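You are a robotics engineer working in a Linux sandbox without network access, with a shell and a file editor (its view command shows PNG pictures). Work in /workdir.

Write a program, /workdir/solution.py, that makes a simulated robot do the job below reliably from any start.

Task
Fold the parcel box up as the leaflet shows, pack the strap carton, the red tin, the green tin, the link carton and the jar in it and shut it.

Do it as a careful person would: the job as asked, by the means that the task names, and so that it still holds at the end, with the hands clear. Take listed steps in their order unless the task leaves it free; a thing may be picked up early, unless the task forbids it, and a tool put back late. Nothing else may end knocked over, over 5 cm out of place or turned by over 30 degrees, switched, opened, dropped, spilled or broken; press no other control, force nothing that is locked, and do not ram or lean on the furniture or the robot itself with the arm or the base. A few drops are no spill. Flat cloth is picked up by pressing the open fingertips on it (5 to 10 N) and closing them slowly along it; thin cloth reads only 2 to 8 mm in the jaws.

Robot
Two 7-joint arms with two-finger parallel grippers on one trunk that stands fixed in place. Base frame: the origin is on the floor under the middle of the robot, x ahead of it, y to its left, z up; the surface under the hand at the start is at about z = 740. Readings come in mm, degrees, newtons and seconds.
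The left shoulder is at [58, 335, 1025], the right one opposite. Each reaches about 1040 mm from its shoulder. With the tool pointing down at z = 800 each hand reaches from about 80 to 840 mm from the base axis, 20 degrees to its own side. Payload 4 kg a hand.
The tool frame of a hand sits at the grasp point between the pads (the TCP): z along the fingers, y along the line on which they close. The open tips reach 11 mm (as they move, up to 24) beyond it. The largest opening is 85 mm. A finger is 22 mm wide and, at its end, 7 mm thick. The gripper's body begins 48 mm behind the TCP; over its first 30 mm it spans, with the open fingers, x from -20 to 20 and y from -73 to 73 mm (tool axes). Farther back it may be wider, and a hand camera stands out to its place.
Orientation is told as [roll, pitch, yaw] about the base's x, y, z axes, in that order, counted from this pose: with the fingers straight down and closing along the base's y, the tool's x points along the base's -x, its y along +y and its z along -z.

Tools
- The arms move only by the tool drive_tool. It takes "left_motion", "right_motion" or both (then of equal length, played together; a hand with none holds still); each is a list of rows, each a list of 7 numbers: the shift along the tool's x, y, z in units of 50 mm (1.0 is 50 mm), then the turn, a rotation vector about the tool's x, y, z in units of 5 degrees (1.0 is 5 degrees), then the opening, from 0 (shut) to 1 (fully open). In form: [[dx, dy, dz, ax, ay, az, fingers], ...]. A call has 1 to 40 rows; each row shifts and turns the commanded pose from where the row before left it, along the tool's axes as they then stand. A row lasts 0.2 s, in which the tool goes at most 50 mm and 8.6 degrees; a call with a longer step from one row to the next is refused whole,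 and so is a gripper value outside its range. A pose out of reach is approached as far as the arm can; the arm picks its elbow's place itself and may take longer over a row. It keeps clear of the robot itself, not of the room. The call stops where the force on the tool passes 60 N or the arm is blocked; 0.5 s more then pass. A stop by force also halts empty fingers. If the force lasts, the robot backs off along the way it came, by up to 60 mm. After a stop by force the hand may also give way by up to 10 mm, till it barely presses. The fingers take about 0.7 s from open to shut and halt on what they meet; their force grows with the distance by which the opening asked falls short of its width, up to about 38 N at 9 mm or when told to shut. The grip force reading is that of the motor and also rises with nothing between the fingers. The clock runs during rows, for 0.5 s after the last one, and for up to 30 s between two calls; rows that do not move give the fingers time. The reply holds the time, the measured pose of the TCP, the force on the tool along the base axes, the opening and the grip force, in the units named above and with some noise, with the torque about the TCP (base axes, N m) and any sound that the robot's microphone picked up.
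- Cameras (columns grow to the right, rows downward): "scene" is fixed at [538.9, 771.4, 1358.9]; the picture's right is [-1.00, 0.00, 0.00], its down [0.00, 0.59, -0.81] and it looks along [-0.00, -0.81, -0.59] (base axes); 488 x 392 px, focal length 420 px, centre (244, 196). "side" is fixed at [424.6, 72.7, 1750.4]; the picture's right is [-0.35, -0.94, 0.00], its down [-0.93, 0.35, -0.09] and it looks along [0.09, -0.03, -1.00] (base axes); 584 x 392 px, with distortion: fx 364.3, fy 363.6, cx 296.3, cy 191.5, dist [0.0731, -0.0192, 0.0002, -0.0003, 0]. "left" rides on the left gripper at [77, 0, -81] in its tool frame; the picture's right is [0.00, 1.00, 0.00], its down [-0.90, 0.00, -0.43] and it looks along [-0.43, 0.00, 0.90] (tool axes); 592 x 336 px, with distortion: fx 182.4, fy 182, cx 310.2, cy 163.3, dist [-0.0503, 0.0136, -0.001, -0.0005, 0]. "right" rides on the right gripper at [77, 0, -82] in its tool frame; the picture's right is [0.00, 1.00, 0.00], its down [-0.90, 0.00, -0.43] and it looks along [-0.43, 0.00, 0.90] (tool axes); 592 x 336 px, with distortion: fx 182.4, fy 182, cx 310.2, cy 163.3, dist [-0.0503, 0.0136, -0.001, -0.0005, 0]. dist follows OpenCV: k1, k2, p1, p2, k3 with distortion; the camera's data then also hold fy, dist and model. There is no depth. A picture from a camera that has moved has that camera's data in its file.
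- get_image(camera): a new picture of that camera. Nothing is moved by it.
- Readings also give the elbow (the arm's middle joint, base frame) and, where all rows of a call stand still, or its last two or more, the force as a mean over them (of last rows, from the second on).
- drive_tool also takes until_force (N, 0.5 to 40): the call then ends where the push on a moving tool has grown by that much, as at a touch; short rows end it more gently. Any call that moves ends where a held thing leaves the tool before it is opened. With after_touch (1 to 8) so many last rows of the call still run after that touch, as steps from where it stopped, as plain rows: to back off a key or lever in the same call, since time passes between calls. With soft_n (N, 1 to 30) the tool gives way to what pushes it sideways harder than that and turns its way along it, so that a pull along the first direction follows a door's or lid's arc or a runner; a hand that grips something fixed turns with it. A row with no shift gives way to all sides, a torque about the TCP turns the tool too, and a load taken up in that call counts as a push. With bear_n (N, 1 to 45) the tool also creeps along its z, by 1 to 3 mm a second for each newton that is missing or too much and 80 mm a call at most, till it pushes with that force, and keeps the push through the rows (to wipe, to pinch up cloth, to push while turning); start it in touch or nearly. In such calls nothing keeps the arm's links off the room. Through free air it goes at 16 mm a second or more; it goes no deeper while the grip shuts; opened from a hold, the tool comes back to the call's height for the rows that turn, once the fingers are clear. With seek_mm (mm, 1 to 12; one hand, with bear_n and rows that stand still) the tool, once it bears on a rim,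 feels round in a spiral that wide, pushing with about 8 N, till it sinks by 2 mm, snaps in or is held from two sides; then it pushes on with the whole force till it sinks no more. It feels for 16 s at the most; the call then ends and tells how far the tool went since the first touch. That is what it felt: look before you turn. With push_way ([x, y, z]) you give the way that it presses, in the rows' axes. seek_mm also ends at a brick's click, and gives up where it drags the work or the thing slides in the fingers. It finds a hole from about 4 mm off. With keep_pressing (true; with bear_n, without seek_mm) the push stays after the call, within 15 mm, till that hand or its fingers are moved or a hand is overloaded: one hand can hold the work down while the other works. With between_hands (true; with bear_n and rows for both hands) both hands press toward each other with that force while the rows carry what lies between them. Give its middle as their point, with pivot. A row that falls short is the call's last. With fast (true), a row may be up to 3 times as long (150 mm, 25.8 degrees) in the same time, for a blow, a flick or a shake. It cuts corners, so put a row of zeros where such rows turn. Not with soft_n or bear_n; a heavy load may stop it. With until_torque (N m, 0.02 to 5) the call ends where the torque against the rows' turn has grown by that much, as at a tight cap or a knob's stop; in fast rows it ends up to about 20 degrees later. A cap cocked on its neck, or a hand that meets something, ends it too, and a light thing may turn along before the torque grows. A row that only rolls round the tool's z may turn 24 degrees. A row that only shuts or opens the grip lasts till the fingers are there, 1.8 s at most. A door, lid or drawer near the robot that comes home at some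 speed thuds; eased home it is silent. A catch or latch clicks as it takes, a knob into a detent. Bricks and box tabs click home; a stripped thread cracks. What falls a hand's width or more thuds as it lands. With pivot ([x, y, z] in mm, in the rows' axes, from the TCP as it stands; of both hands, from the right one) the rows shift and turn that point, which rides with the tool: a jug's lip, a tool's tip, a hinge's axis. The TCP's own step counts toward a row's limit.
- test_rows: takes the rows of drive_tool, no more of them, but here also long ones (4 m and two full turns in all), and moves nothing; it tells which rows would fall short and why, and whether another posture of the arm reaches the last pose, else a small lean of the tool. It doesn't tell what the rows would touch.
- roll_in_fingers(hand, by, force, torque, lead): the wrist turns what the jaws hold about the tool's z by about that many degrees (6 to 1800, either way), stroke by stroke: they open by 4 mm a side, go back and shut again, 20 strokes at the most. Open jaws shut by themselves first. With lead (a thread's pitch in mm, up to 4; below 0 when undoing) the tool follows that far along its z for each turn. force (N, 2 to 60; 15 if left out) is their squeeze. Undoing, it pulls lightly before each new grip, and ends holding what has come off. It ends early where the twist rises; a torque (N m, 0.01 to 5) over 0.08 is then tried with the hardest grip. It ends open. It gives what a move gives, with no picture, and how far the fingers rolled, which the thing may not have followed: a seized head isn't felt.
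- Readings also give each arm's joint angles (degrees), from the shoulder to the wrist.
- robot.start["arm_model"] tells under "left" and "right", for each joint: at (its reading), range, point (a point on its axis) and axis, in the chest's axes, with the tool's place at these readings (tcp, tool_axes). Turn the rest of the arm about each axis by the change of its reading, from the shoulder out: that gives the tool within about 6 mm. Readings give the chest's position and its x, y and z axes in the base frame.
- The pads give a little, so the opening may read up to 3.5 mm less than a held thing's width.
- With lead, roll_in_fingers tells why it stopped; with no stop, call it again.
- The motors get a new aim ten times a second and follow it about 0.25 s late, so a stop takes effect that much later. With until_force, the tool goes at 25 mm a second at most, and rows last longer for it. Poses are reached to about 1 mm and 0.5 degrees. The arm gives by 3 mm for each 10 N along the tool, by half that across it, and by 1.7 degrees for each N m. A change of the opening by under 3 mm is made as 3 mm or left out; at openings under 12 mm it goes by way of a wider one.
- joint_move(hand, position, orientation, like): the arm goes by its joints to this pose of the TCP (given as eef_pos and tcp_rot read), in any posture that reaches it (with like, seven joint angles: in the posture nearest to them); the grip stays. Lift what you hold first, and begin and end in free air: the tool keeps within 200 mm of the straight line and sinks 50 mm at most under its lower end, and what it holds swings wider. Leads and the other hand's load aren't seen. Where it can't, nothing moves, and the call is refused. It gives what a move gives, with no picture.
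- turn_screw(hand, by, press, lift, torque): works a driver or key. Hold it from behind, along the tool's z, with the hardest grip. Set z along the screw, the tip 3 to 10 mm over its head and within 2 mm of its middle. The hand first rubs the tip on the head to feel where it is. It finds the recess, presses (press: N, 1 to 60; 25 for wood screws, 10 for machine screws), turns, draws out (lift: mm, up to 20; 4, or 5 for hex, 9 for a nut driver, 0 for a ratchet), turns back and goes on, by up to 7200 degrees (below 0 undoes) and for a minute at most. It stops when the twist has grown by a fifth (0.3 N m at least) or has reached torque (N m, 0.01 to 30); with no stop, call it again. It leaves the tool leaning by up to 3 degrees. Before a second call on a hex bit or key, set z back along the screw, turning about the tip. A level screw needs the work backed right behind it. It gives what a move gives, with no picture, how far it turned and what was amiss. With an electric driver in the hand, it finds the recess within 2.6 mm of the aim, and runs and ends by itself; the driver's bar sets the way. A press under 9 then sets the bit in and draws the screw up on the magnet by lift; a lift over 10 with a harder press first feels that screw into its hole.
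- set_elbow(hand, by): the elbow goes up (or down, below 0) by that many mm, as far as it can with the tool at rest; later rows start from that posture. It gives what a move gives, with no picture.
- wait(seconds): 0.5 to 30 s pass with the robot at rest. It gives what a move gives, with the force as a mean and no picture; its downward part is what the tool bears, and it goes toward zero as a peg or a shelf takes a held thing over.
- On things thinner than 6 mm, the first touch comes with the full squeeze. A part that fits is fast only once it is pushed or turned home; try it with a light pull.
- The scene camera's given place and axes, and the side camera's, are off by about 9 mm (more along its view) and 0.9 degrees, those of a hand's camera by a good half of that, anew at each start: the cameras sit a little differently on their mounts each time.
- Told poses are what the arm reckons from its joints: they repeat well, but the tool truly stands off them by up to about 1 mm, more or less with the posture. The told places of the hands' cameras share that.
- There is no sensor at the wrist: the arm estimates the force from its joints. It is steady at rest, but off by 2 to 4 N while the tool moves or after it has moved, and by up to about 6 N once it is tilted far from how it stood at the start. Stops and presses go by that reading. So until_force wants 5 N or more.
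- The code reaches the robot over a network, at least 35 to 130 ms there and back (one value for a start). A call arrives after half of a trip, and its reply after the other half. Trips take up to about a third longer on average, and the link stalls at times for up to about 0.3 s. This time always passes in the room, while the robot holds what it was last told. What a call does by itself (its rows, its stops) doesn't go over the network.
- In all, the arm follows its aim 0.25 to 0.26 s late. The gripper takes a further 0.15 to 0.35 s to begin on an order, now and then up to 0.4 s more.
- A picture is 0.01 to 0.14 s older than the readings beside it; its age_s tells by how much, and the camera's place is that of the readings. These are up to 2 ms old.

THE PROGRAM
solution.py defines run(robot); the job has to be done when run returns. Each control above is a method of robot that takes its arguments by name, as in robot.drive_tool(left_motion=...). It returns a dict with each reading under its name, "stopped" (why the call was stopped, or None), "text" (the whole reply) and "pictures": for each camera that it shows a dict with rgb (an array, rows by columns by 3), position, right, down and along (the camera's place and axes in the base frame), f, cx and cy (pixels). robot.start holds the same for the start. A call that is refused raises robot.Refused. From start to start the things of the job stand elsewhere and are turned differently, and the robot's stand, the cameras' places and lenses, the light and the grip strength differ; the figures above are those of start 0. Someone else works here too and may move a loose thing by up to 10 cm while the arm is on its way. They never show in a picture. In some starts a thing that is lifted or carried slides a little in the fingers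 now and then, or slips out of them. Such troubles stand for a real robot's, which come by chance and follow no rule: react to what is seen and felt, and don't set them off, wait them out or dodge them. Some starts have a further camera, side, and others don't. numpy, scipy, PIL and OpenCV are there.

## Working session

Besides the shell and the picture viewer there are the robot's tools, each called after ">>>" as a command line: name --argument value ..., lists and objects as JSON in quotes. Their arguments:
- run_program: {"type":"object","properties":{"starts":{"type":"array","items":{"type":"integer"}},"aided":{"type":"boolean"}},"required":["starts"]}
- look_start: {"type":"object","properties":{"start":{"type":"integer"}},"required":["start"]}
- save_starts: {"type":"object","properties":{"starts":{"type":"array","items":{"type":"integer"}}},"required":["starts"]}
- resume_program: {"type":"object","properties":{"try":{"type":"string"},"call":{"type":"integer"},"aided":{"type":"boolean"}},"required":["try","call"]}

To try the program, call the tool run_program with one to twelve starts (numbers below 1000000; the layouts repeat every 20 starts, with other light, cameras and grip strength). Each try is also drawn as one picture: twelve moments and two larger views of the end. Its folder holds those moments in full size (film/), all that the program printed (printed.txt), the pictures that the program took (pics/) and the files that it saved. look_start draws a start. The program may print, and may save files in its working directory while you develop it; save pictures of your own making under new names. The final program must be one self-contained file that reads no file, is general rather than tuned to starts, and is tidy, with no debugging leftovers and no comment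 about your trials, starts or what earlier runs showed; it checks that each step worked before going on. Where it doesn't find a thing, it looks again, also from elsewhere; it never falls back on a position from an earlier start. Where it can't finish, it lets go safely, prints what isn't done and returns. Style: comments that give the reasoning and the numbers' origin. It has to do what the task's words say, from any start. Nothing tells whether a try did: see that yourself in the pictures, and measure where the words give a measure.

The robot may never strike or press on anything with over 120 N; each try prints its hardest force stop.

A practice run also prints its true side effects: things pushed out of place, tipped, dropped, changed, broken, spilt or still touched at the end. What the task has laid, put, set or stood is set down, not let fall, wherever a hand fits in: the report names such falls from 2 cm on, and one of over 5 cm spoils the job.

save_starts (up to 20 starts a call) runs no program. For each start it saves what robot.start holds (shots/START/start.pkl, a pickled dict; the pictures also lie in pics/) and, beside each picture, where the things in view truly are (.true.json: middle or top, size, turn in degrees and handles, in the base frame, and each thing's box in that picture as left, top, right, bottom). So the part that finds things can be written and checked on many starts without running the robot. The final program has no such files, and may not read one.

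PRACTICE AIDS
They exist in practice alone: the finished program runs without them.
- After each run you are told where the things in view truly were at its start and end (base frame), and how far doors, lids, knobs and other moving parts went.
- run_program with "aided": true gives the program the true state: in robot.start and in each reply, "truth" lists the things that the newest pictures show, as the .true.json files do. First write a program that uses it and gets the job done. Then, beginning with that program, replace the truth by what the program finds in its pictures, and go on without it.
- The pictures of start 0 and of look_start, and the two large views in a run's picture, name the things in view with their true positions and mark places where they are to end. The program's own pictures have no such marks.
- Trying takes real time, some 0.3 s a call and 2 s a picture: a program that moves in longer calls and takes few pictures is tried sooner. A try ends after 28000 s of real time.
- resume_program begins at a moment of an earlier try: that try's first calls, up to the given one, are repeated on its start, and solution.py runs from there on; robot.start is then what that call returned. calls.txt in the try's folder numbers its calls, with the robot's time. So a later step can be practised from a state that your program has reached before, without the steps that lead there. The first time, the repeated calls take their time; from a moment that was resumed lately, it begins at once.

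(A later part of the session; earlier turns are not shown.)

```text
truly, at the start (base frame, mm): parcel box middle [450.0, 6.0, 741.0], turned -77.0 degrees; strap carton middle [335.0, 326.0, 749.0], turned 93.0 degrees; parcel box inside top [452.0, 7.0, 743.0], turned -77.0 degrees; red tin middle [504.0, 238.0, 752.0], turned -92.0 degrees; green tin middle [542.0, -335.0, 752.0], turned -51.0 degrees; link carton middle [437.0, -252.0, 749.0], turned -9.0 degrees; jar middle [436.0, -362.0, 754.0], turned -96.0 degrees; parcel box right side middle [478.0, -119.0, 741.0], turned to 0.0 degrees (shut 90.0, open 0.0); parcel box left back ear middle [510.0, 151.0, 741.0], turned to 0.0 degrees (shut 90.0, open 0.0); parcel box right front ear middle [388.0, -139.0, 741.0], turned to -0.0 degrees (shut 90.0, open 0.0); parcel box left lid wing middle [599.0, 161.0, 741.0], turned to 0.0 degrees (shut 90.0, open 0.0); parcel box left side middle [422.0, 131.0, 741.0], turned to 0.0 degrees (shut 90.0, open 0.0); parcel box right back ear middle [566.0, -99.0, 741.0], turned to 0.0 degrees (shut 90.0, open 0.0); parcel box back wall middle [539.0, 26.0, 741.0], turned to -0.0 degrees (shut 90.0, open 0.0); parcel box left front ear middle [331.0, 111.0, 741.0], turned to -0.0 degrees (shut 90.0, open 0.0); parcel box lid middle [622.0, 45.0, 741.0], turned to -0.0 degrees (shut 90.0, open 0.0)
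truly, at the end (base frame, mm): parcel box middle [428.0, 9.0, 741.0], turned -90.0 degrees; strap carton middle [406.0, 50.0, 752.0], turned 89.0 degrees; parcel box inside top [429.0, 9.0, 743.0], turned -90.0 degrees; red tin middle [454.0, 57.0, 755.0], turned -78.0 degrees; green tin middle [454.0, -43.0, 755.0], turned -52.0 degrees; link carton middle [402.0, -42.0, 752.0], turned -1.0 degrees; jar middle [462.0, 8.0, 757.0], turned -7.0 degrees; tail strap middle [377.0, 461.0, 759.0], turned -90.0 degrees; buckle strap middle [333.0, 463.0, 759.0], turned -90.0 degrees; strap rest middle [355.0, 460.0, 748.0], turned -90.0 degrees; dish middle [480.0, 425.0, 747.0], turned -90.0 degrees; sanding block middle [360.0, 590.0, 751.0], turned -10.0 degrees; deep steel case middle [472.0, 650.0, 768.0], turned -90.0 degrees; watch leaflet middle [653.0, 630.0, 873.0], turned -90.0 degrees; parcel box left side middle [428.0, 115.0, 763.0], turned to 89.7 degrees (shut 90.0, open 0.0); parcel box left lid wing middle [434.0, 110.0, 765.0], turned to 94.2 degrees (shut 90.0, open 0.0)
truly, parts that move: parcel box right side turns from 90 (shut) to 0 (open) degrees: 0 at the start, 0 to 148.1 on the way, 89.7 at the end; parcel box left back ear turns from 90 (shut) to 0 (open) degrees: 0 at the start, -32.2 to 142.1 on the way, 89.3 at the end; parcel box right front ear turns from 90 (shut) to 0 (open) degrees: -0 at the start, -34.2 to 142.3 on the way, 89.5 at the end; parcel box left lid wing turns from 90 (shut) to 0 (open) degrees: 0 at the start, 0 to 161.4 on the way, 94.2 at the end; parcel box left side turns from 90 (shut) to 0 (open) degrees: 0 at the start, 0 to 147.6 on the way, 89.7 at the end; parcel box right back ear turns from 90 (shut) to 0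 (open) degrees: 0 at the start, -34.1 to 144.1 on the way, 89.3 at the end; parcel box back wall turns from 90 (shut) to 0 (open) degrees: -0 at the start, -0.3 to 87.3 on the way, 87.3 at the end; parcel box left front ear turns from 90 (shut) to 0 (open) degrees: -0 at the start, -32.2 to 142.8 on the way, 89.5 at the end

start 75: the program ran to its end; ended at 1198 s after 501 calls; force stops 0; side effects: none; picture: runs/130_start75/film.png
truly, at the start (base frame, mm): parcel box middle [437.0, 56.0, 741.0], turned -95.0 degrees; strap carton middle [599.0, 277.0, 749.0], turned -159.0 degrees; parcel box inside top [439.0, 56.0, 743.0], turned -95.0 degrees; red tin middle [541.0, 365.0, 752.0], turned 39.0 degrees; green tin middle [501.0, -251.0, 752.0], turned 12.0 degrees; link carton middle [364.0, -200.0, 749.0], turned -8.0 degrees; jar middle [454.0, -135.0, 754.0], turned 7.0 degrees; parcel box left side middle [450.0, 184.0, 741.0], turned to 0.0 degrees (shut 90.0, open 0.0); parcel box left back ear middle [539.0, 175.0, 741.0], turned to 0.0 degrees (shut 90.0, open 0.0); parcel box right back ear middle [515.0, -79.0, 741.0], turned to 0.0 degrees (shut 90.0, open 0.0); parcel box right lid wing middle [604.0, -78.0, 741.0], turned to 0.0 degrees (shut 90.0, open 0.0); parcel box left front ear middle [357.0, 193.0, 741.0], turned to -0.0 degrees (shut 90.0, open 0.0); parcel box right side middle [425.0, -71.0, 741.0], turned to 0.0 degrees (shut 90.0, open 0.0); parcel box left lid wing middle [627.0, 157.0, 741.0], turned to 0.0 degrees (shut 90.0, open 0.0); parcel box back wall middle [528.0, 48.0, 741.0], turned to -0.0 degrees (shut 90.0, open 0.0); parcel box right front ear middle [333.0, -62.0, 741.0], turned to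 -0.0 degrees (shut 90.0, open 0.0)
truly, at the end (base frame, mm): parcel box middle [424.0, -7.0, 741.0], turned -91.0 degrees; strap carton middle [401.0, 32.0, 752.0], turned 89.0 degrees; parcel box inside top [426.0, -7.0, 743.0], turned -91.0 degrees; red tin middle [452.0, 42.0, 755.0], turned 38.0 degrees; green tin middle [449.0, -58.0, 755.0], turned -3.0 degrees; link carton middle [396.0, -58.0, 752.0], turned -1.0 degrees; jar middle [457.0, -5.0, 757.0], turned -169.0 degrees; tail strap middle [377.0, 511.0, 759.0], turned -90.0 degrees; buckle strap middle [333.0, 513.0, 759.0], turned -90.0 degrees; strap rest middle [355.0, 510.0, 748.0], turned -90.0 degrees; dish middle [480.0, 475.0, 747.0], turned -90.0 degrees; sanding block middle [360.0, 640.0, 751.0], turned -10.0 degrees; deep steel case middle [472.0, 700.0, 768.0], turned -90.0 degrees; watch leaflet middle [654.0, 680.0, 873.0], turned -90.0 degrees; parcel box right side middle [422.0, -114.0, 763.0], turned to 89.7 degrees (shut 90.0, open 0.0); parcel box right lid wing middle [428.0, -109.0, 765.0], turned to 91.3 degrees (shut 90.0, open 0.0)
truly, parts that move: parcel box left side turns from 90 (shut) to 0 (open) degrees: 0 at the start, 0 to 148.1 on the way, 89.7 at the end; parcel box left back ear turns from 90 (shut) to 0 (open) degrees: 0 at the start, -34.3 to 143.4 on the way, 89.3 at the end; parcel box right back ear turns from 90 (shut) to 0 (open) degrees: 0 at the start, -34.6 to 143.5 on the way, 89.3 at the end; parcel box right lid wing turns from 90 (shut) to 0 (open) degrees: 0 at the start, 0 to 157 on the way, 91.3 at the end; parcel box left front ear turns from 90 (shut) to 0 (open) degrees: -0 at the start, -34.4 to 141.7 on the way, 89.5 at the end; parcel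 box right side turns from 90 (shut) to 0 (open) degrees: 0 at the start, 0 to 148.2 on the way, 89.7 at the end; parcel box left lid wing turns from 90 (shut) to 0 (open) degrees: 0 at the start, 0 to 159.2 on the way, 92.5 at the end; parcel box back wall turns from 90 (shut) to 0 (open) degrees: -0 at the start, -0.3 to 50.3 on the way, 50.3 at the end

start 76: the program ran to its end; ended at 1410 s after 589 calls; force stops 0; side effects: none; picture: runs/130_start76/film.png
truly, at the start (base frame, mm): parcel box middle [396.0, -111.0, 741.0], turned -93.0 degrees; strap carton middle [593.0, 120.0, 749.0], turned -16.0 degrees; parcel box inside top [398.0, -111.0, 743.0], turned -93.0 degrees; red tin middle [323.0, 144.0, 752.0], turned -86.0 degrees; green tin middle [393.0, -338.0, 752.0], turned 118.0 degrees; link carton middle [450.0, -463.0, 749.0], turned -152.0 degrees; jar middle [320.0, -365.0, 754.0], turned -18.0 degrees; parcel box left back ear middle [492.0, 13.0, 741.0], turned to 0.0 degrees (shut 90.0, open 0.0); parcel box left side middle [402.0, 17.0, 741.0], turned to 0.0 degrees (shut 90.0, open 0.0); parcel box left lid wing middle [580.0, -1.0, 741.0], turned to 0.0 degrees (shut 90.0, open 0.0); parcel box left front ear middle [309.0, 21.0, 741.0], turned to -0.0 degrees (shut 90.0, open 0.0); parcel box right back ear middle [481.0, -243.0, 741.0], turned to 0.0 degrees (shut 90.0, open 0.0); parcel box back wall middle [487.0, -115.0, 741.0], turned to -0.0 degrees (shut 90.0, open 0.0); parcel box right lid wing middle [570.0, -237.0, 741.0], turned to 0.0 degrees (shut 90.0, open 0.0); parcel box right side middle [391.0, -239.0, 741.0], turned to 0.0 degrees (shut 90.0, open 0.0); parcel box lid middle [572.0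, -119.0, 741.0], turned to -0.0 degrees (shut 90.0, open 0.0)
truly, at the end (base frame, mm): parcel box middle [423.0, -83.0, 741.0], turned -92.0 degrees; strap carton middle [399.0, -43.0, 752.0], turned -92.0 degrees; parcel box inside top [425.0, -83.0, 743.0], turned -92.0 degrees; red tin middle [450.0, -35.0, 755.0], turned -58.0 degrees; green tin middle [449.0, -134.0, 755.0], turned 116.0 degrees; link carton middle [394.0, -135.0, 752.0], turned 178.0 degrees; jar middle [457.0, -87.0, 757.0], turned 70.0 degrees; tail strap middle [377.0, 361.0, 759.0], turned -90.0 degrees; sanding block middle [360.0, 490.0, 751.0], turned -10.0 degrees; buckle strap middle [333.0, 363.0, 759.0], turned -90.0 degrees; strap rest middle [355.0, 360.0, 748.0], turned -90.0 degrees; deep steel case middle [472.0, 550.0, 768.0], turned -90.0 degrees; dish middle [480.0, 325.0, 747.0], turned -90.0 degrees; watch leaflet middle [653.0, 530.0, 873.0], turned -90.0 degrees; parcel box right side middle [419.0, -190.0, 763.0], turned to 89.9 degrees (shut 90.0, open 0.0); parcel box right lid wing middle [424.0, -184.0, 765.0], turned to 93.4 degrees (shut 90.0, open 0.0)
truly, parts that move: parcel box left back ear turns from 90 (shut) to 0 (open) degrees: 0 at the start, -33.2 to 144.5 on the way, 89.3 at the end; parcel box left side turns from 90 (shut) to 0 (open) degrees: 0 at the start, 0 to 147.9 on the way, 89.7 at the end; parcel box left lid wing turns from 90 (shut) to 0 (open) degrees: 0 at the start, 0 to 156.6 on the way, 91.3 at the end; parcel box left front ear turns from 90 (shut) to 0 (open) degrees: -0 at the start, -33.3 to 141 on the way, 89.5 at the end; parcel box right back ear turns from 90 (shut) to 0 (open) degrees: 0 at the start, -52.2 to 146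 on the way, 89.4 at the end; parcel box back wall turns from 90 (shut) to 0 (open) degrees: -0 at the start, -0.2 to 50.2 on the way, 50.2 at the end; parcel box right lid wing turns from 90 (shut) to 0 (open) degrees: 0 at the start, 0 to 160 on the way, 93.4 at the end; parcel box right side turns from 90 (shut) to 0 (open) degrees: 0 at the start, 0 to 152.7 on the way, 89.9 at the end
packing the strap carton: stopped in row 12 (left hand): the held thing left the tool; the commanded pose is now the measured one
packing the link carton: stopped in row 8 (right hand): the held thing left the tool; the commanded pose is now the measured one

start 77: the program ran to its end; ended at 1172 s after 489 calls; force stops 0; side effects: none; picture: runs/130_start77/film.png
truly, at the start (base frame, mm): parcel box middle [428.0, 11.0, 741.0], turned -94.0 degrees; strap carton middle [389.0, 269.0, 749.0], turned -45.0 degrees; parcel box inside top [430.0, 11.0, 743.0], turned -94.0 degrees; red tin middle [250.0, 263.0, 752.0], turned -135.0 degrees; green tin middle [291.0, -189.0, 752.0], turned 27.0 degrees; link carton middle [473.0, -269.0, 749.0], turned -44.0 degrees; jar middle [443.0, -204.0, 754.0], turned -139.0 degrees; parcel box left back ear middle [526.0, 133.0, 741.0], turned to 0.0 degrees (shut 90.0, open 0.0); parcel box left side middle [436.0, 139.0, 741.0], turned to 0.0 degrees (shut 90.0, open 0.0); parcel box left lid wing middle [614.0, 117.0, 741.0], turned to 0.0 degrees (shut 90.0, open 0.0); parcel box left front ear middle [344.0, 144.0, 741.0], turned to -0.0 degrees (shut 90.0, open 0.0); parcel box right back ear middle [510.0, -123.0, 741.0], turned to 0.0 degrees (shut 90.0, open 0.0); parcel box back wall middle [519.0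, 5.0, 741.0], turned to -0.0 degrees (shut 90.0, open 0.0); parcel box right side middle [420.0, -117.0, 741.0], turned to 0.0 degrees (shut 90.0, open 0.0); parcel box right lid wing middle [599.0, -119.0, 741.0], turned to 0.0 degrees (shut 90.0, open 0.0); parcel box lid middle [604.0, -1.0, 741.0], turned to -0.0 degrees (shut 90.0, open 0.0)
truly, at the end (base frame, mm): parcel box middle [417.0, -8.0, 741.0], turned -94.0 degrees; strap carton middle [396.0, 34.0, 752.0], turned -93.0 degrees; parcel box inside top [418.0, -8.0, 743.0], turned -94.0 degrees; red tin middle [446.0, 41.0, 755.0], turned 132.0 degrees; green tin middle [440.0, -58.0, 755.0], turned -3.0 degrees; link carton middle [389.0, -56.0, 752.0], turned -3.0 degrees; jar middle [450.0, -8.0, 757.0], turned -53.0 degrees; tail strap middle [327.0, 511.0, 759.0], turned -90.0 degrees; dish middle [430.0, 475.0, 747.0], turned -90.0 degrees; buckle strap middle [283.0, 513.0, 759.0], turned -90.0 degrees; strap rest middle [305.0, 510.0, 748.0], turned -90.0 degrees; sanding block middle [310.0, 640.0, 751.0], turned -10.0 degrees; deep steel case middle [422.0, 700.0, 768.0], turned -90.0 degrees; watch leaflet middle [603.0, 680.0, 873.0], turned -90.0 degrees; parcel box right side middle [410.0, -114.0, 763.0], turned to 90.0 degrees (shut 90.0, open 0.0); parcel box right lid wing middle [415.0, -109.0, 765.0], turned to 93.5 degrees (shut 90.0, open 0.0)
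truly, parts that move: parcel box left back ear turns from 90 (shut) to 0 (open) degrees: 0 at the start, -32.2 to 143.5 on the way, 89.3 at the end; parcel box left side turns from 90 (shut) to 0 (open) degrees: 0 at the start, 0 to 147.6 on the way, 89.7 at the end; parcel box left lid wing turns from 90 (shut) to 0 (open) degrees: 0 at the start, 0 to 156.3 on the way, 91.1 at the end; parcel box left front ear turns from 90 (shut) to 0 (open) degrees: -0 at the start, -32.2 to 141.7 on the way, 89.5 at the end; parcel box right back ear turns from 90 (shut) to 0 (open) degrees: 0 at the start, -45.2 to 143.5 on the way, 89.4 at the end; parcel box back wall turns from 90 (shut) to 0 (open) degrees: -0 at the start, -0.2 to 50.3 on the way, 50.3 at the end; parcel box right side turns from 90 (shut) to 0 (open) degrees: 0 at the start, 0 to 150.9 on the way, 90 at the end; parcel box right lid wing turns from 90 (shut) to 0 (open) degrees: 0 at the start, 0 to 160.2 on the way, 93.5 at the end

start 78: the program ran to its end; ended at 1196 s after 507 calls; force stops 0; side effects: none; picture: runs/130_start78/film.png
truly, at the start (base frame, mm): parcel box middle [413.0, 12.0, 741.0], turned -94.0 degrees; strap carton middle [520.0, 235.0, 749.0], turned 150.0 degrees; parcel box inside top [415.0, 12.0, 743.0], turned -94.0 degrees; red tin middle [411.0, 252.0, 752.0], turned 149.0 degrees; green tin middle [400.0, -181.0, 752.0], turned -93.0 degrees; link carton middle [389.0, -287.0, 749.0], turned -56.0 degrees; jar middle [548.0, -195.0, 754.0], turned 113.0 degrees; parcel box left side middle [423.0, 140.0, 741.0], turned to 0.0 degrees (shut 90.0, open 0.0); parcel box right back ear middle [493.0, -123.0, 741.0], turned to 0.0 degrees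 (shut 90.0, open 0.0); parcel box right lid wing middle [583.0, -120.0, 741.0], turned to 0.0 degrees (shut 90.0, open 0.0); parcel box left back ear middle [513.0, 132.0, 741.0], turned to 0.0 degrees (shut 90.0, open 0.0); parcel box left front ear middle [331.0, 147.0, 741.0], turned to -0.0 degrees (shut 90.0, open 0.0); parcel box right side middle [403.0, -116.0, 741.0], turned to 0.0 degrees (shut 90.0, open 0.0); parcel box back wall middle [504.0, 5.0, 741.0], turned to -0.0 degrees (shut 90.0, open 0.0); parcel box left lid wing middle [601.0, 116.0, 741.0], turned to 0.0 degrees (shut 90.0, open 0.0); parcel box front wall middle [323.0, 19.0, 741.0], turned to -0.0 degrees (shut 90.0, open 0.0)
truly, at the end (base frame, mm): parcel box middle [421.0, 12.0, 741.0], turned -89.0 degrees; strap carton middle [397.0, 53.0, 752.0], turned 91.0 degrees; parcel box inside top [423.0, 12.0, 743.0], turned -89.0 degrees; red tin middle [446.0, 62.0, 755.0], turned 166.0 degrees; green tin middle [450.0, -38.0, 755.0], turned -121.0 degrees; link carton middle [395.0, -41.0, 752.0], turned 1.0 degrees; jar middle [455.0, 12.0, 757.0], turned -171.0 degrees; tail strap middle [377.0, 511.0, 759.0], turned -90.0 degrees; buckle strap middle [333.0, 513.0, 759.0], turned -90.0 degrees; strap rest middle [355.0, 510.0, 748.0], turned -90.0 degrees; dish middle [480.0, 475.0, 747.0], turned -90.0 degrees; sanding block middle [360.0, 640.0, 751.0], turned -10.0 degrees; deep steel case middle [472.0, 700.0, 768.0], turned -90.0 degrees; parcel box left side middle [418.0, 119.0, 763.0], turned to 89.6 degrees (shut 90.0, open 0.0); watch leaflet middle [654.0, 680.0, 873.0], turned -90.0 degrees; parcel box left lid wing middle [423.0, 113.0, 766.0], turned to 94.1 degrees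 (shut 90.0, open 0.0)
truly, parts that move: parcel box left side turns from 90 (shut) to 0 (open) degrees: 0 at the start, 0 to 149.9 on the way, 89.6 at the end; parcel box right back ear turns from 90 (shut) to 0 (open) degrees: 0 at the start, -38 to 144.1 on the way, 89.3 at the end; parcel box right lid wing turns from 90 (shut) to 0 (open) degrees: 0 at the start, 0 to 160.3 on the way, 93.7 at the end; parcel box left back ear turns from 90 (shut) to 0 (open) degrees: 0 at the start, -41.6 to 142.5 on the way, 89.3 at the end; parcel box left front ear turns from 90 (shut) to 0 (open) degrees: -0 at the start, -41.6 to 142.4 on the way, 89.5 at the end; parcel box right side turns from 90 (shut) to 0 (open) degrees: 0 at the start, 0 to 149 on the way, 89.7 at the end; parcel box back wall turns from 90 (shut) to 0 (open) degrees: -0 at the start, -0.2 to 87.2 on the way, 87.2 at the end; parcel box left lid wing turns from 90 (shut) to 0 (open) degrees: 0 at the start, 0 to 160.9 on the way, 94.1 at the end

start 79: the program ran to its end; ended at 1277 s after 537 calls; force stops 0; side effects: none; picture: runs/130_start79/film.png
truly, at the start (base frame, mm): parcel box middle [435.0, -125.0, 741.0], turned -79.0 degrees; strap carton middle [691.0, 123.0, 749.0], turned 96.0 degrees; parcel box inside top [437.0, -125.0, 743.0], turned -79.0 degrees; red tin middle [548.0, 149.0, 752.0], turned 99.0 degrees; green tin middle [593.0, -340.0, 752.0], turned 118.0 degrees; link carton middle [448.0, -445.0, 749.0], turned -126.0 degrees; jar middle [512.0, -373.0, 754.0], turned 35.0 degrees; parcel box left back ear middle [500.0, 17.0, 741.0], turned to 0.0 degrees (shut 90.0, open 0.0); parcel box left side middle [412.0, 0.0, 741.0],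 turned to 0.0 degrees (shut 90.0, open 0.0); parcel box left lid wing middle [589.0, 24.0, 741.0], turned to 0.0 degrees (shut 90.0, open 0.0); parcel box left front ear middle [320.0, -17.0, 741.0], turned to -0.0 degrees (shut 90.0, open 0.0); parcel box back wall middle [524.0, -109.0, 741.0], turned to -0.0 degrees (shut 90.0, open 0.0); parcel box lid middle [609.0, -93.0, 741.0], turned to -0.0 degrees (shut 90.0, open 0.0); parcel box front wall middle [346.0, -142.0, 741.0], turned to -0.0 degrees (shut 90.0, open 0.0); parcel box wall top middle [322.0, -147.0, 741.0], turned to -0.0 degrees (shut 90.0, open 0.0); parcel box inner wall middle [298.0, -151.0, 741.0], turned to -0.0 degrees (shut 90.0, open 0.0)
truly, at the end (base frame, mm): parcel box middle [421.0, -58.0, 741.0], turned -91.0 degrees; strap carton middle [400.0, -20.0, 752.0], turned 89.0 degrees; parcel box inside top [423.0, -59.0, 743.0], turned -91.0 degrees; red tin middle [447.0, -9.0, 755.0], turned 98.0 degrees; green tin middle [445.0, -109.0, 755.0], turned 117.0 degrees; link carton middle [395.0, -109.0, 752.0], turned 179.0 degrees; jar middle [453.0, -59.0, 757.0], turned 124.0 degrees; buckle strap middle [383.0, 363.0, 759.0], turned -90.0 degrees; sanding block middle [410.0, 490.0, 751.0], turned -10.0 degrees; tail strap middle [427.0, 361.0, 759.0], turned -90.0 degrees; strap rest middle [405.0, 360.0, 748.0], turned -90.0 degrees; deep steel case middle [522.0, 550.0, 768.0], turned -90.0 degrees; dish middle [530.0, 325.0, 747.0], turned -90.0 degrees; dial movement middle [458.0, 700.0, 760.0], turned -160.0 degrees; parcel box right side middle [419.0, -165.0, 763.0], turned to 89.5 degrees (shut 90.0, open 0.0); parcel box right lid wing middle [423.0, -160.0, 767.0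], turned to 91.9 degrees (shut 90.0, open 0.0)
truly, parts that move: parcel box left back ear turns from 90 (shut) to 0 (open) degrees: 0 at the start, -27.9 to 143 on the way, 89.3 at the end; parcel box left side turns from 90 (shut) to 0 (open) degrees: 0 at the start, 0 to 146.6 on the way, 89.7 at the end; parcel box left lid wing turns from 90 (shut) to 0 (open) degrees: 0 at the start, 0 to 158.1 on the way, 92.1 at the end; parcel box left front ear turns from 90 (shut) to 0 (open) degrees: -0 at the start, -27.9 to 141.7 on the way, 89.5 at the end; parcel box back wall turns from 90 (shut) to 0 (open) degrees: -0 at the start, -0.2 to 50.2 on the way, 50.2 at the end; parcel box lid turns from 90 (shut) to 0 (open) degrees: -0 at the start, -0.2 to 94.2 on the way, 94.2 at the end; parcel box front wall turns from 90 (shut) to 0 (open) degrees: -0 at the start, -0 to 91 on the way, 89.3 at the end; parcel box wall top turns from 90 (shut) to 0 (open) degrees: -0 at the start, -0 to 98.4 on the way, 88.4 at the end
```

```bash
cd /workdir/w; ./lq 130 | cut -c1-220
```

```text
== /workdir/runs/130_start68
END 1182.4
== /workdir/runs/130_start69
END 1169.1
== /workdir/runs/130_start70
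STEP 17 call 446 t=1050 shutting the lid []
  pic61 n465 share 0.93 box [411.6  -3.7] 273.4 err [ 1.  -5.6] -0.4 flap=65(70) back=46 lid=44
   TXT 482 stopped in row 3 (right hand): the held thing left the tool; the commanded pose is now the measured one
END 1200.2
== /workdir/runs/130_start71
END 1185.0
== /workdir/runs/130_start72
END 1203.5
== /workdir/runs/130_start73
END 1220.1
== /workdir/runs/130_start74
STEP 17 call 439 t=1033 shutting the lid []
  pic64 n485 share 0.99 box [428.3   5.8] 269.2 err [-3.2 -0.4] 0.8 flap=72 back=91 lid=90(96)
  pic67 n497 share 0.99 box [428.1   5.8] 269.1 err [-3.2 -0.2] 0.9 flap=72 back=88 lid=93(96)
END 1185.9
== /workdir/runs/130_start75
STEP 17 call 445 t=1054 shutting the lid []
  pic65 n489 share 1.00 box [424.6  -3.9] 269.3 err [ 3.1 -0.6] -0.3 BE+=85(89) flap=69 back=88 lid=92
  pic68 n500 share 1.00 box [424.3  -3.8] 269.3 err [ 3.2 -0.3] -0.3 BE+=85(89) flap=69 back=87 lid=93
END 1198.4
== /workdir/runs/130_start76
STEP 12 call 338 t=857 packing the strap carton []
   TXT 363 stopped in row 12 (left hand): the held thing left the tool; the commanded pose is now the measured one
 HITCH stopped in row 12 (left hand): the held thing left the tool; the commanded pose is now the measured one ['line 1687, in bring', 'line 1663, in carry', 'line 549, in fly']
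  pic46 n370 share 1.00 box [419.6 -79.3] 268.9 err [-0.3  1.4] 0.1
 RETRY 1
STEP 15 call 454 t=1102 packing the link carton []
   TXT 463 stopped in row 8 (right hand): the held thing left the tool; the commanded pose is now the measured one
 HITCH stopped in row 8 (right hand): the held thing left the tool; the commanded pose is now the measured one ['line 1687, in bring', 'line 1663, in carry', 'line 549, in fly']
  pic70 n468 share 1.00 box [419.5 -79.3] 268.9 err [-0.3  1.5] 0.1
 RETRY 1
STEP 17 call 529 t=1259 shutting the lid []
  pic91 n550 share 0.98 box [418.9 -79.6] 268.3 err [1.3 3.1] -0.3 back=48 lid=37
END 1409.8
== /workdir/runs/130_start77
STEP 17 call 431 t=1025 shutting the lid []
  pic62 n476 share 1.00 box [417.1  -4.7] 266.6 err [3.3 0.1] -0.6 BE+=85(89) flap=72 back=90 lid=90
  pic65 n488 share 1.00 box [417.3  -4.6] 266.6 err [ 3.4 -0.1] -0.6 BE+=85(89) flap=72 back=91 lid=93
END 1172.3
== /workdir/runs/130_start78
END 1195.9
== /workdir/runs/130_start79
STEP 2 call 54 t=134 folding a side [1]
  pic11 n80 share 1.00 box [ 437.4 -129.6] 280.8 err [-0.5  0.7] 0.2 S+=0(0) FE+=0(0) BE+=0(0)
 RETRY 1
END 1277.2
```

View /workdir/runs/130_start76/film.png

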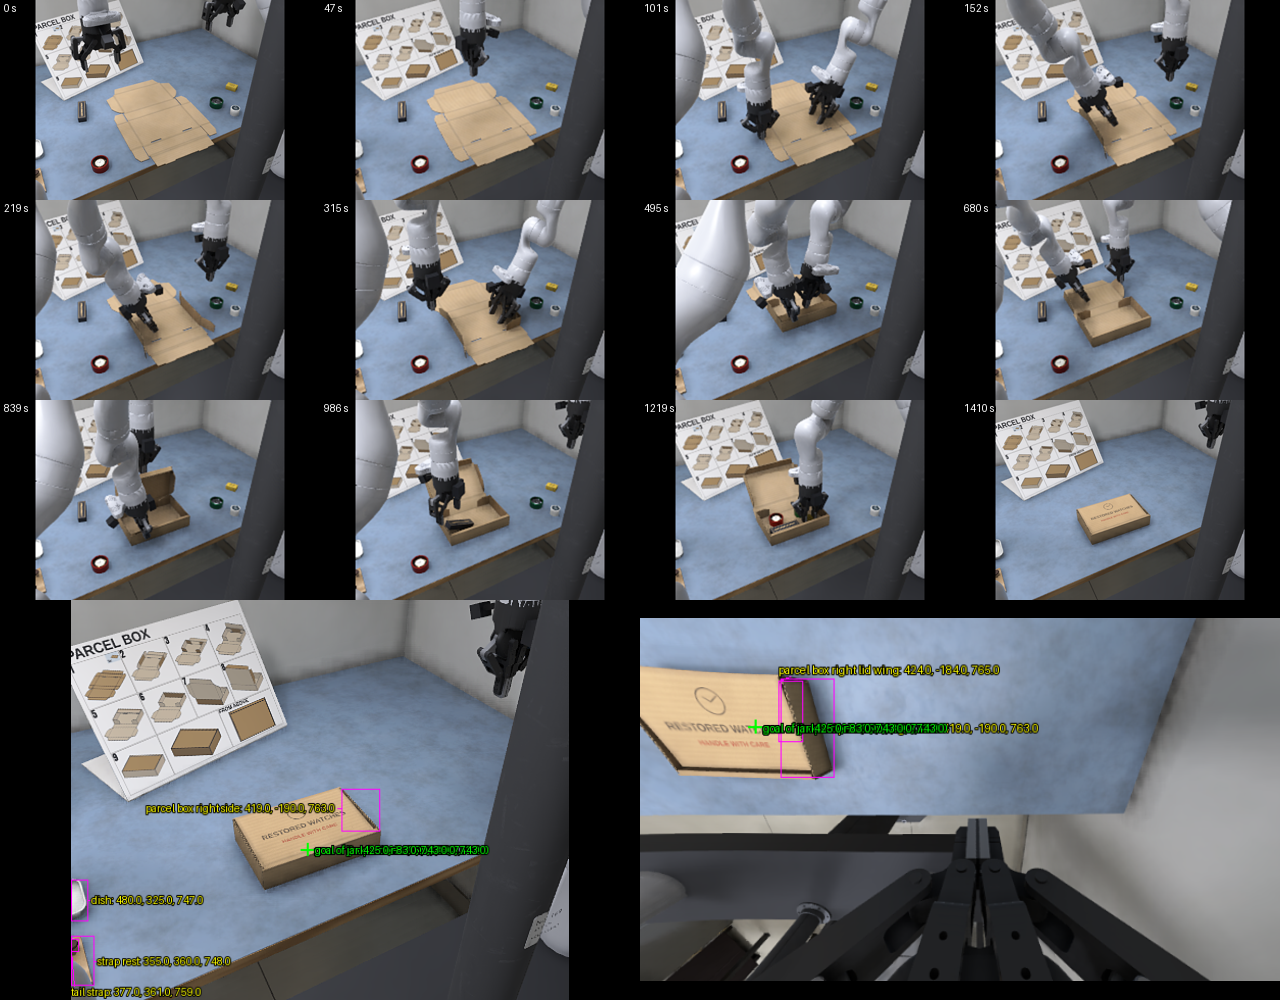

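```bash
cd /workdir/w; ls /workdir/pics /workdir/start0/pics | head -30; ls /workdir/runs | head -8; ls /workdir/runs/130_start76/film | head -20
```

```text
/workdir/pics:

/workdir/start0/pics:
000_left.json
000_left.png
000_right.json
000_right.png
000_scene.json
000_scene.png
000_side.json
000_side.png
002_start0
003_start0
004_start0
005_start17
006_start17
007_start17
008_start17
009_start17
00_0s.png
01_47s.png
02_101s.png
03_152s.png
04_219s.png
05_315s.png
06_495s.png
07_680s.png
08_839s.png
09_986s.png
10_1219s.png
11_1410s.png
```

```bash
cd /workdir/w; ls *.png; ls /workdir/runs/00[2-4]*/ | head -40; python3 - <<'F'
import cv2
a=cv2.imread('/workdir/runs/130_start76/film/11_1410s.png'); print(a.shape)
h,w=a.shape[:2]
cv2.imwrite('a.png',cv2.resize(a[:int(h*.55),:int(w*.46)],None,fx=1100/(w*.46),fy=1100/(w*.46),interpolation=cv2.INTER_CUBIC))
F
```

```text
a.png
all_scene0.png
all_scene1.png
all_side0.png
all_side1.png
b.png
c.png
grip.png
/workdir/runs/002_start0/:
calls.txt
film
film.png
pics
printed.txt
solution.py

/workdir/runs/003_start0/:
film
film.png
pics
printed.txt
solution.py

/workdir/runs/004_start0/:
calls.txt
film
film.png
pics
printed.txt
solution.py
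v0.pkl
v1.pkl
v10.pkl
v2.pkl
v3.pkl
v4.pkl
v5.pkl
v6.pkl
v7.pkl
v8.pkl
v9.pkl
(400, 640, 3)
```

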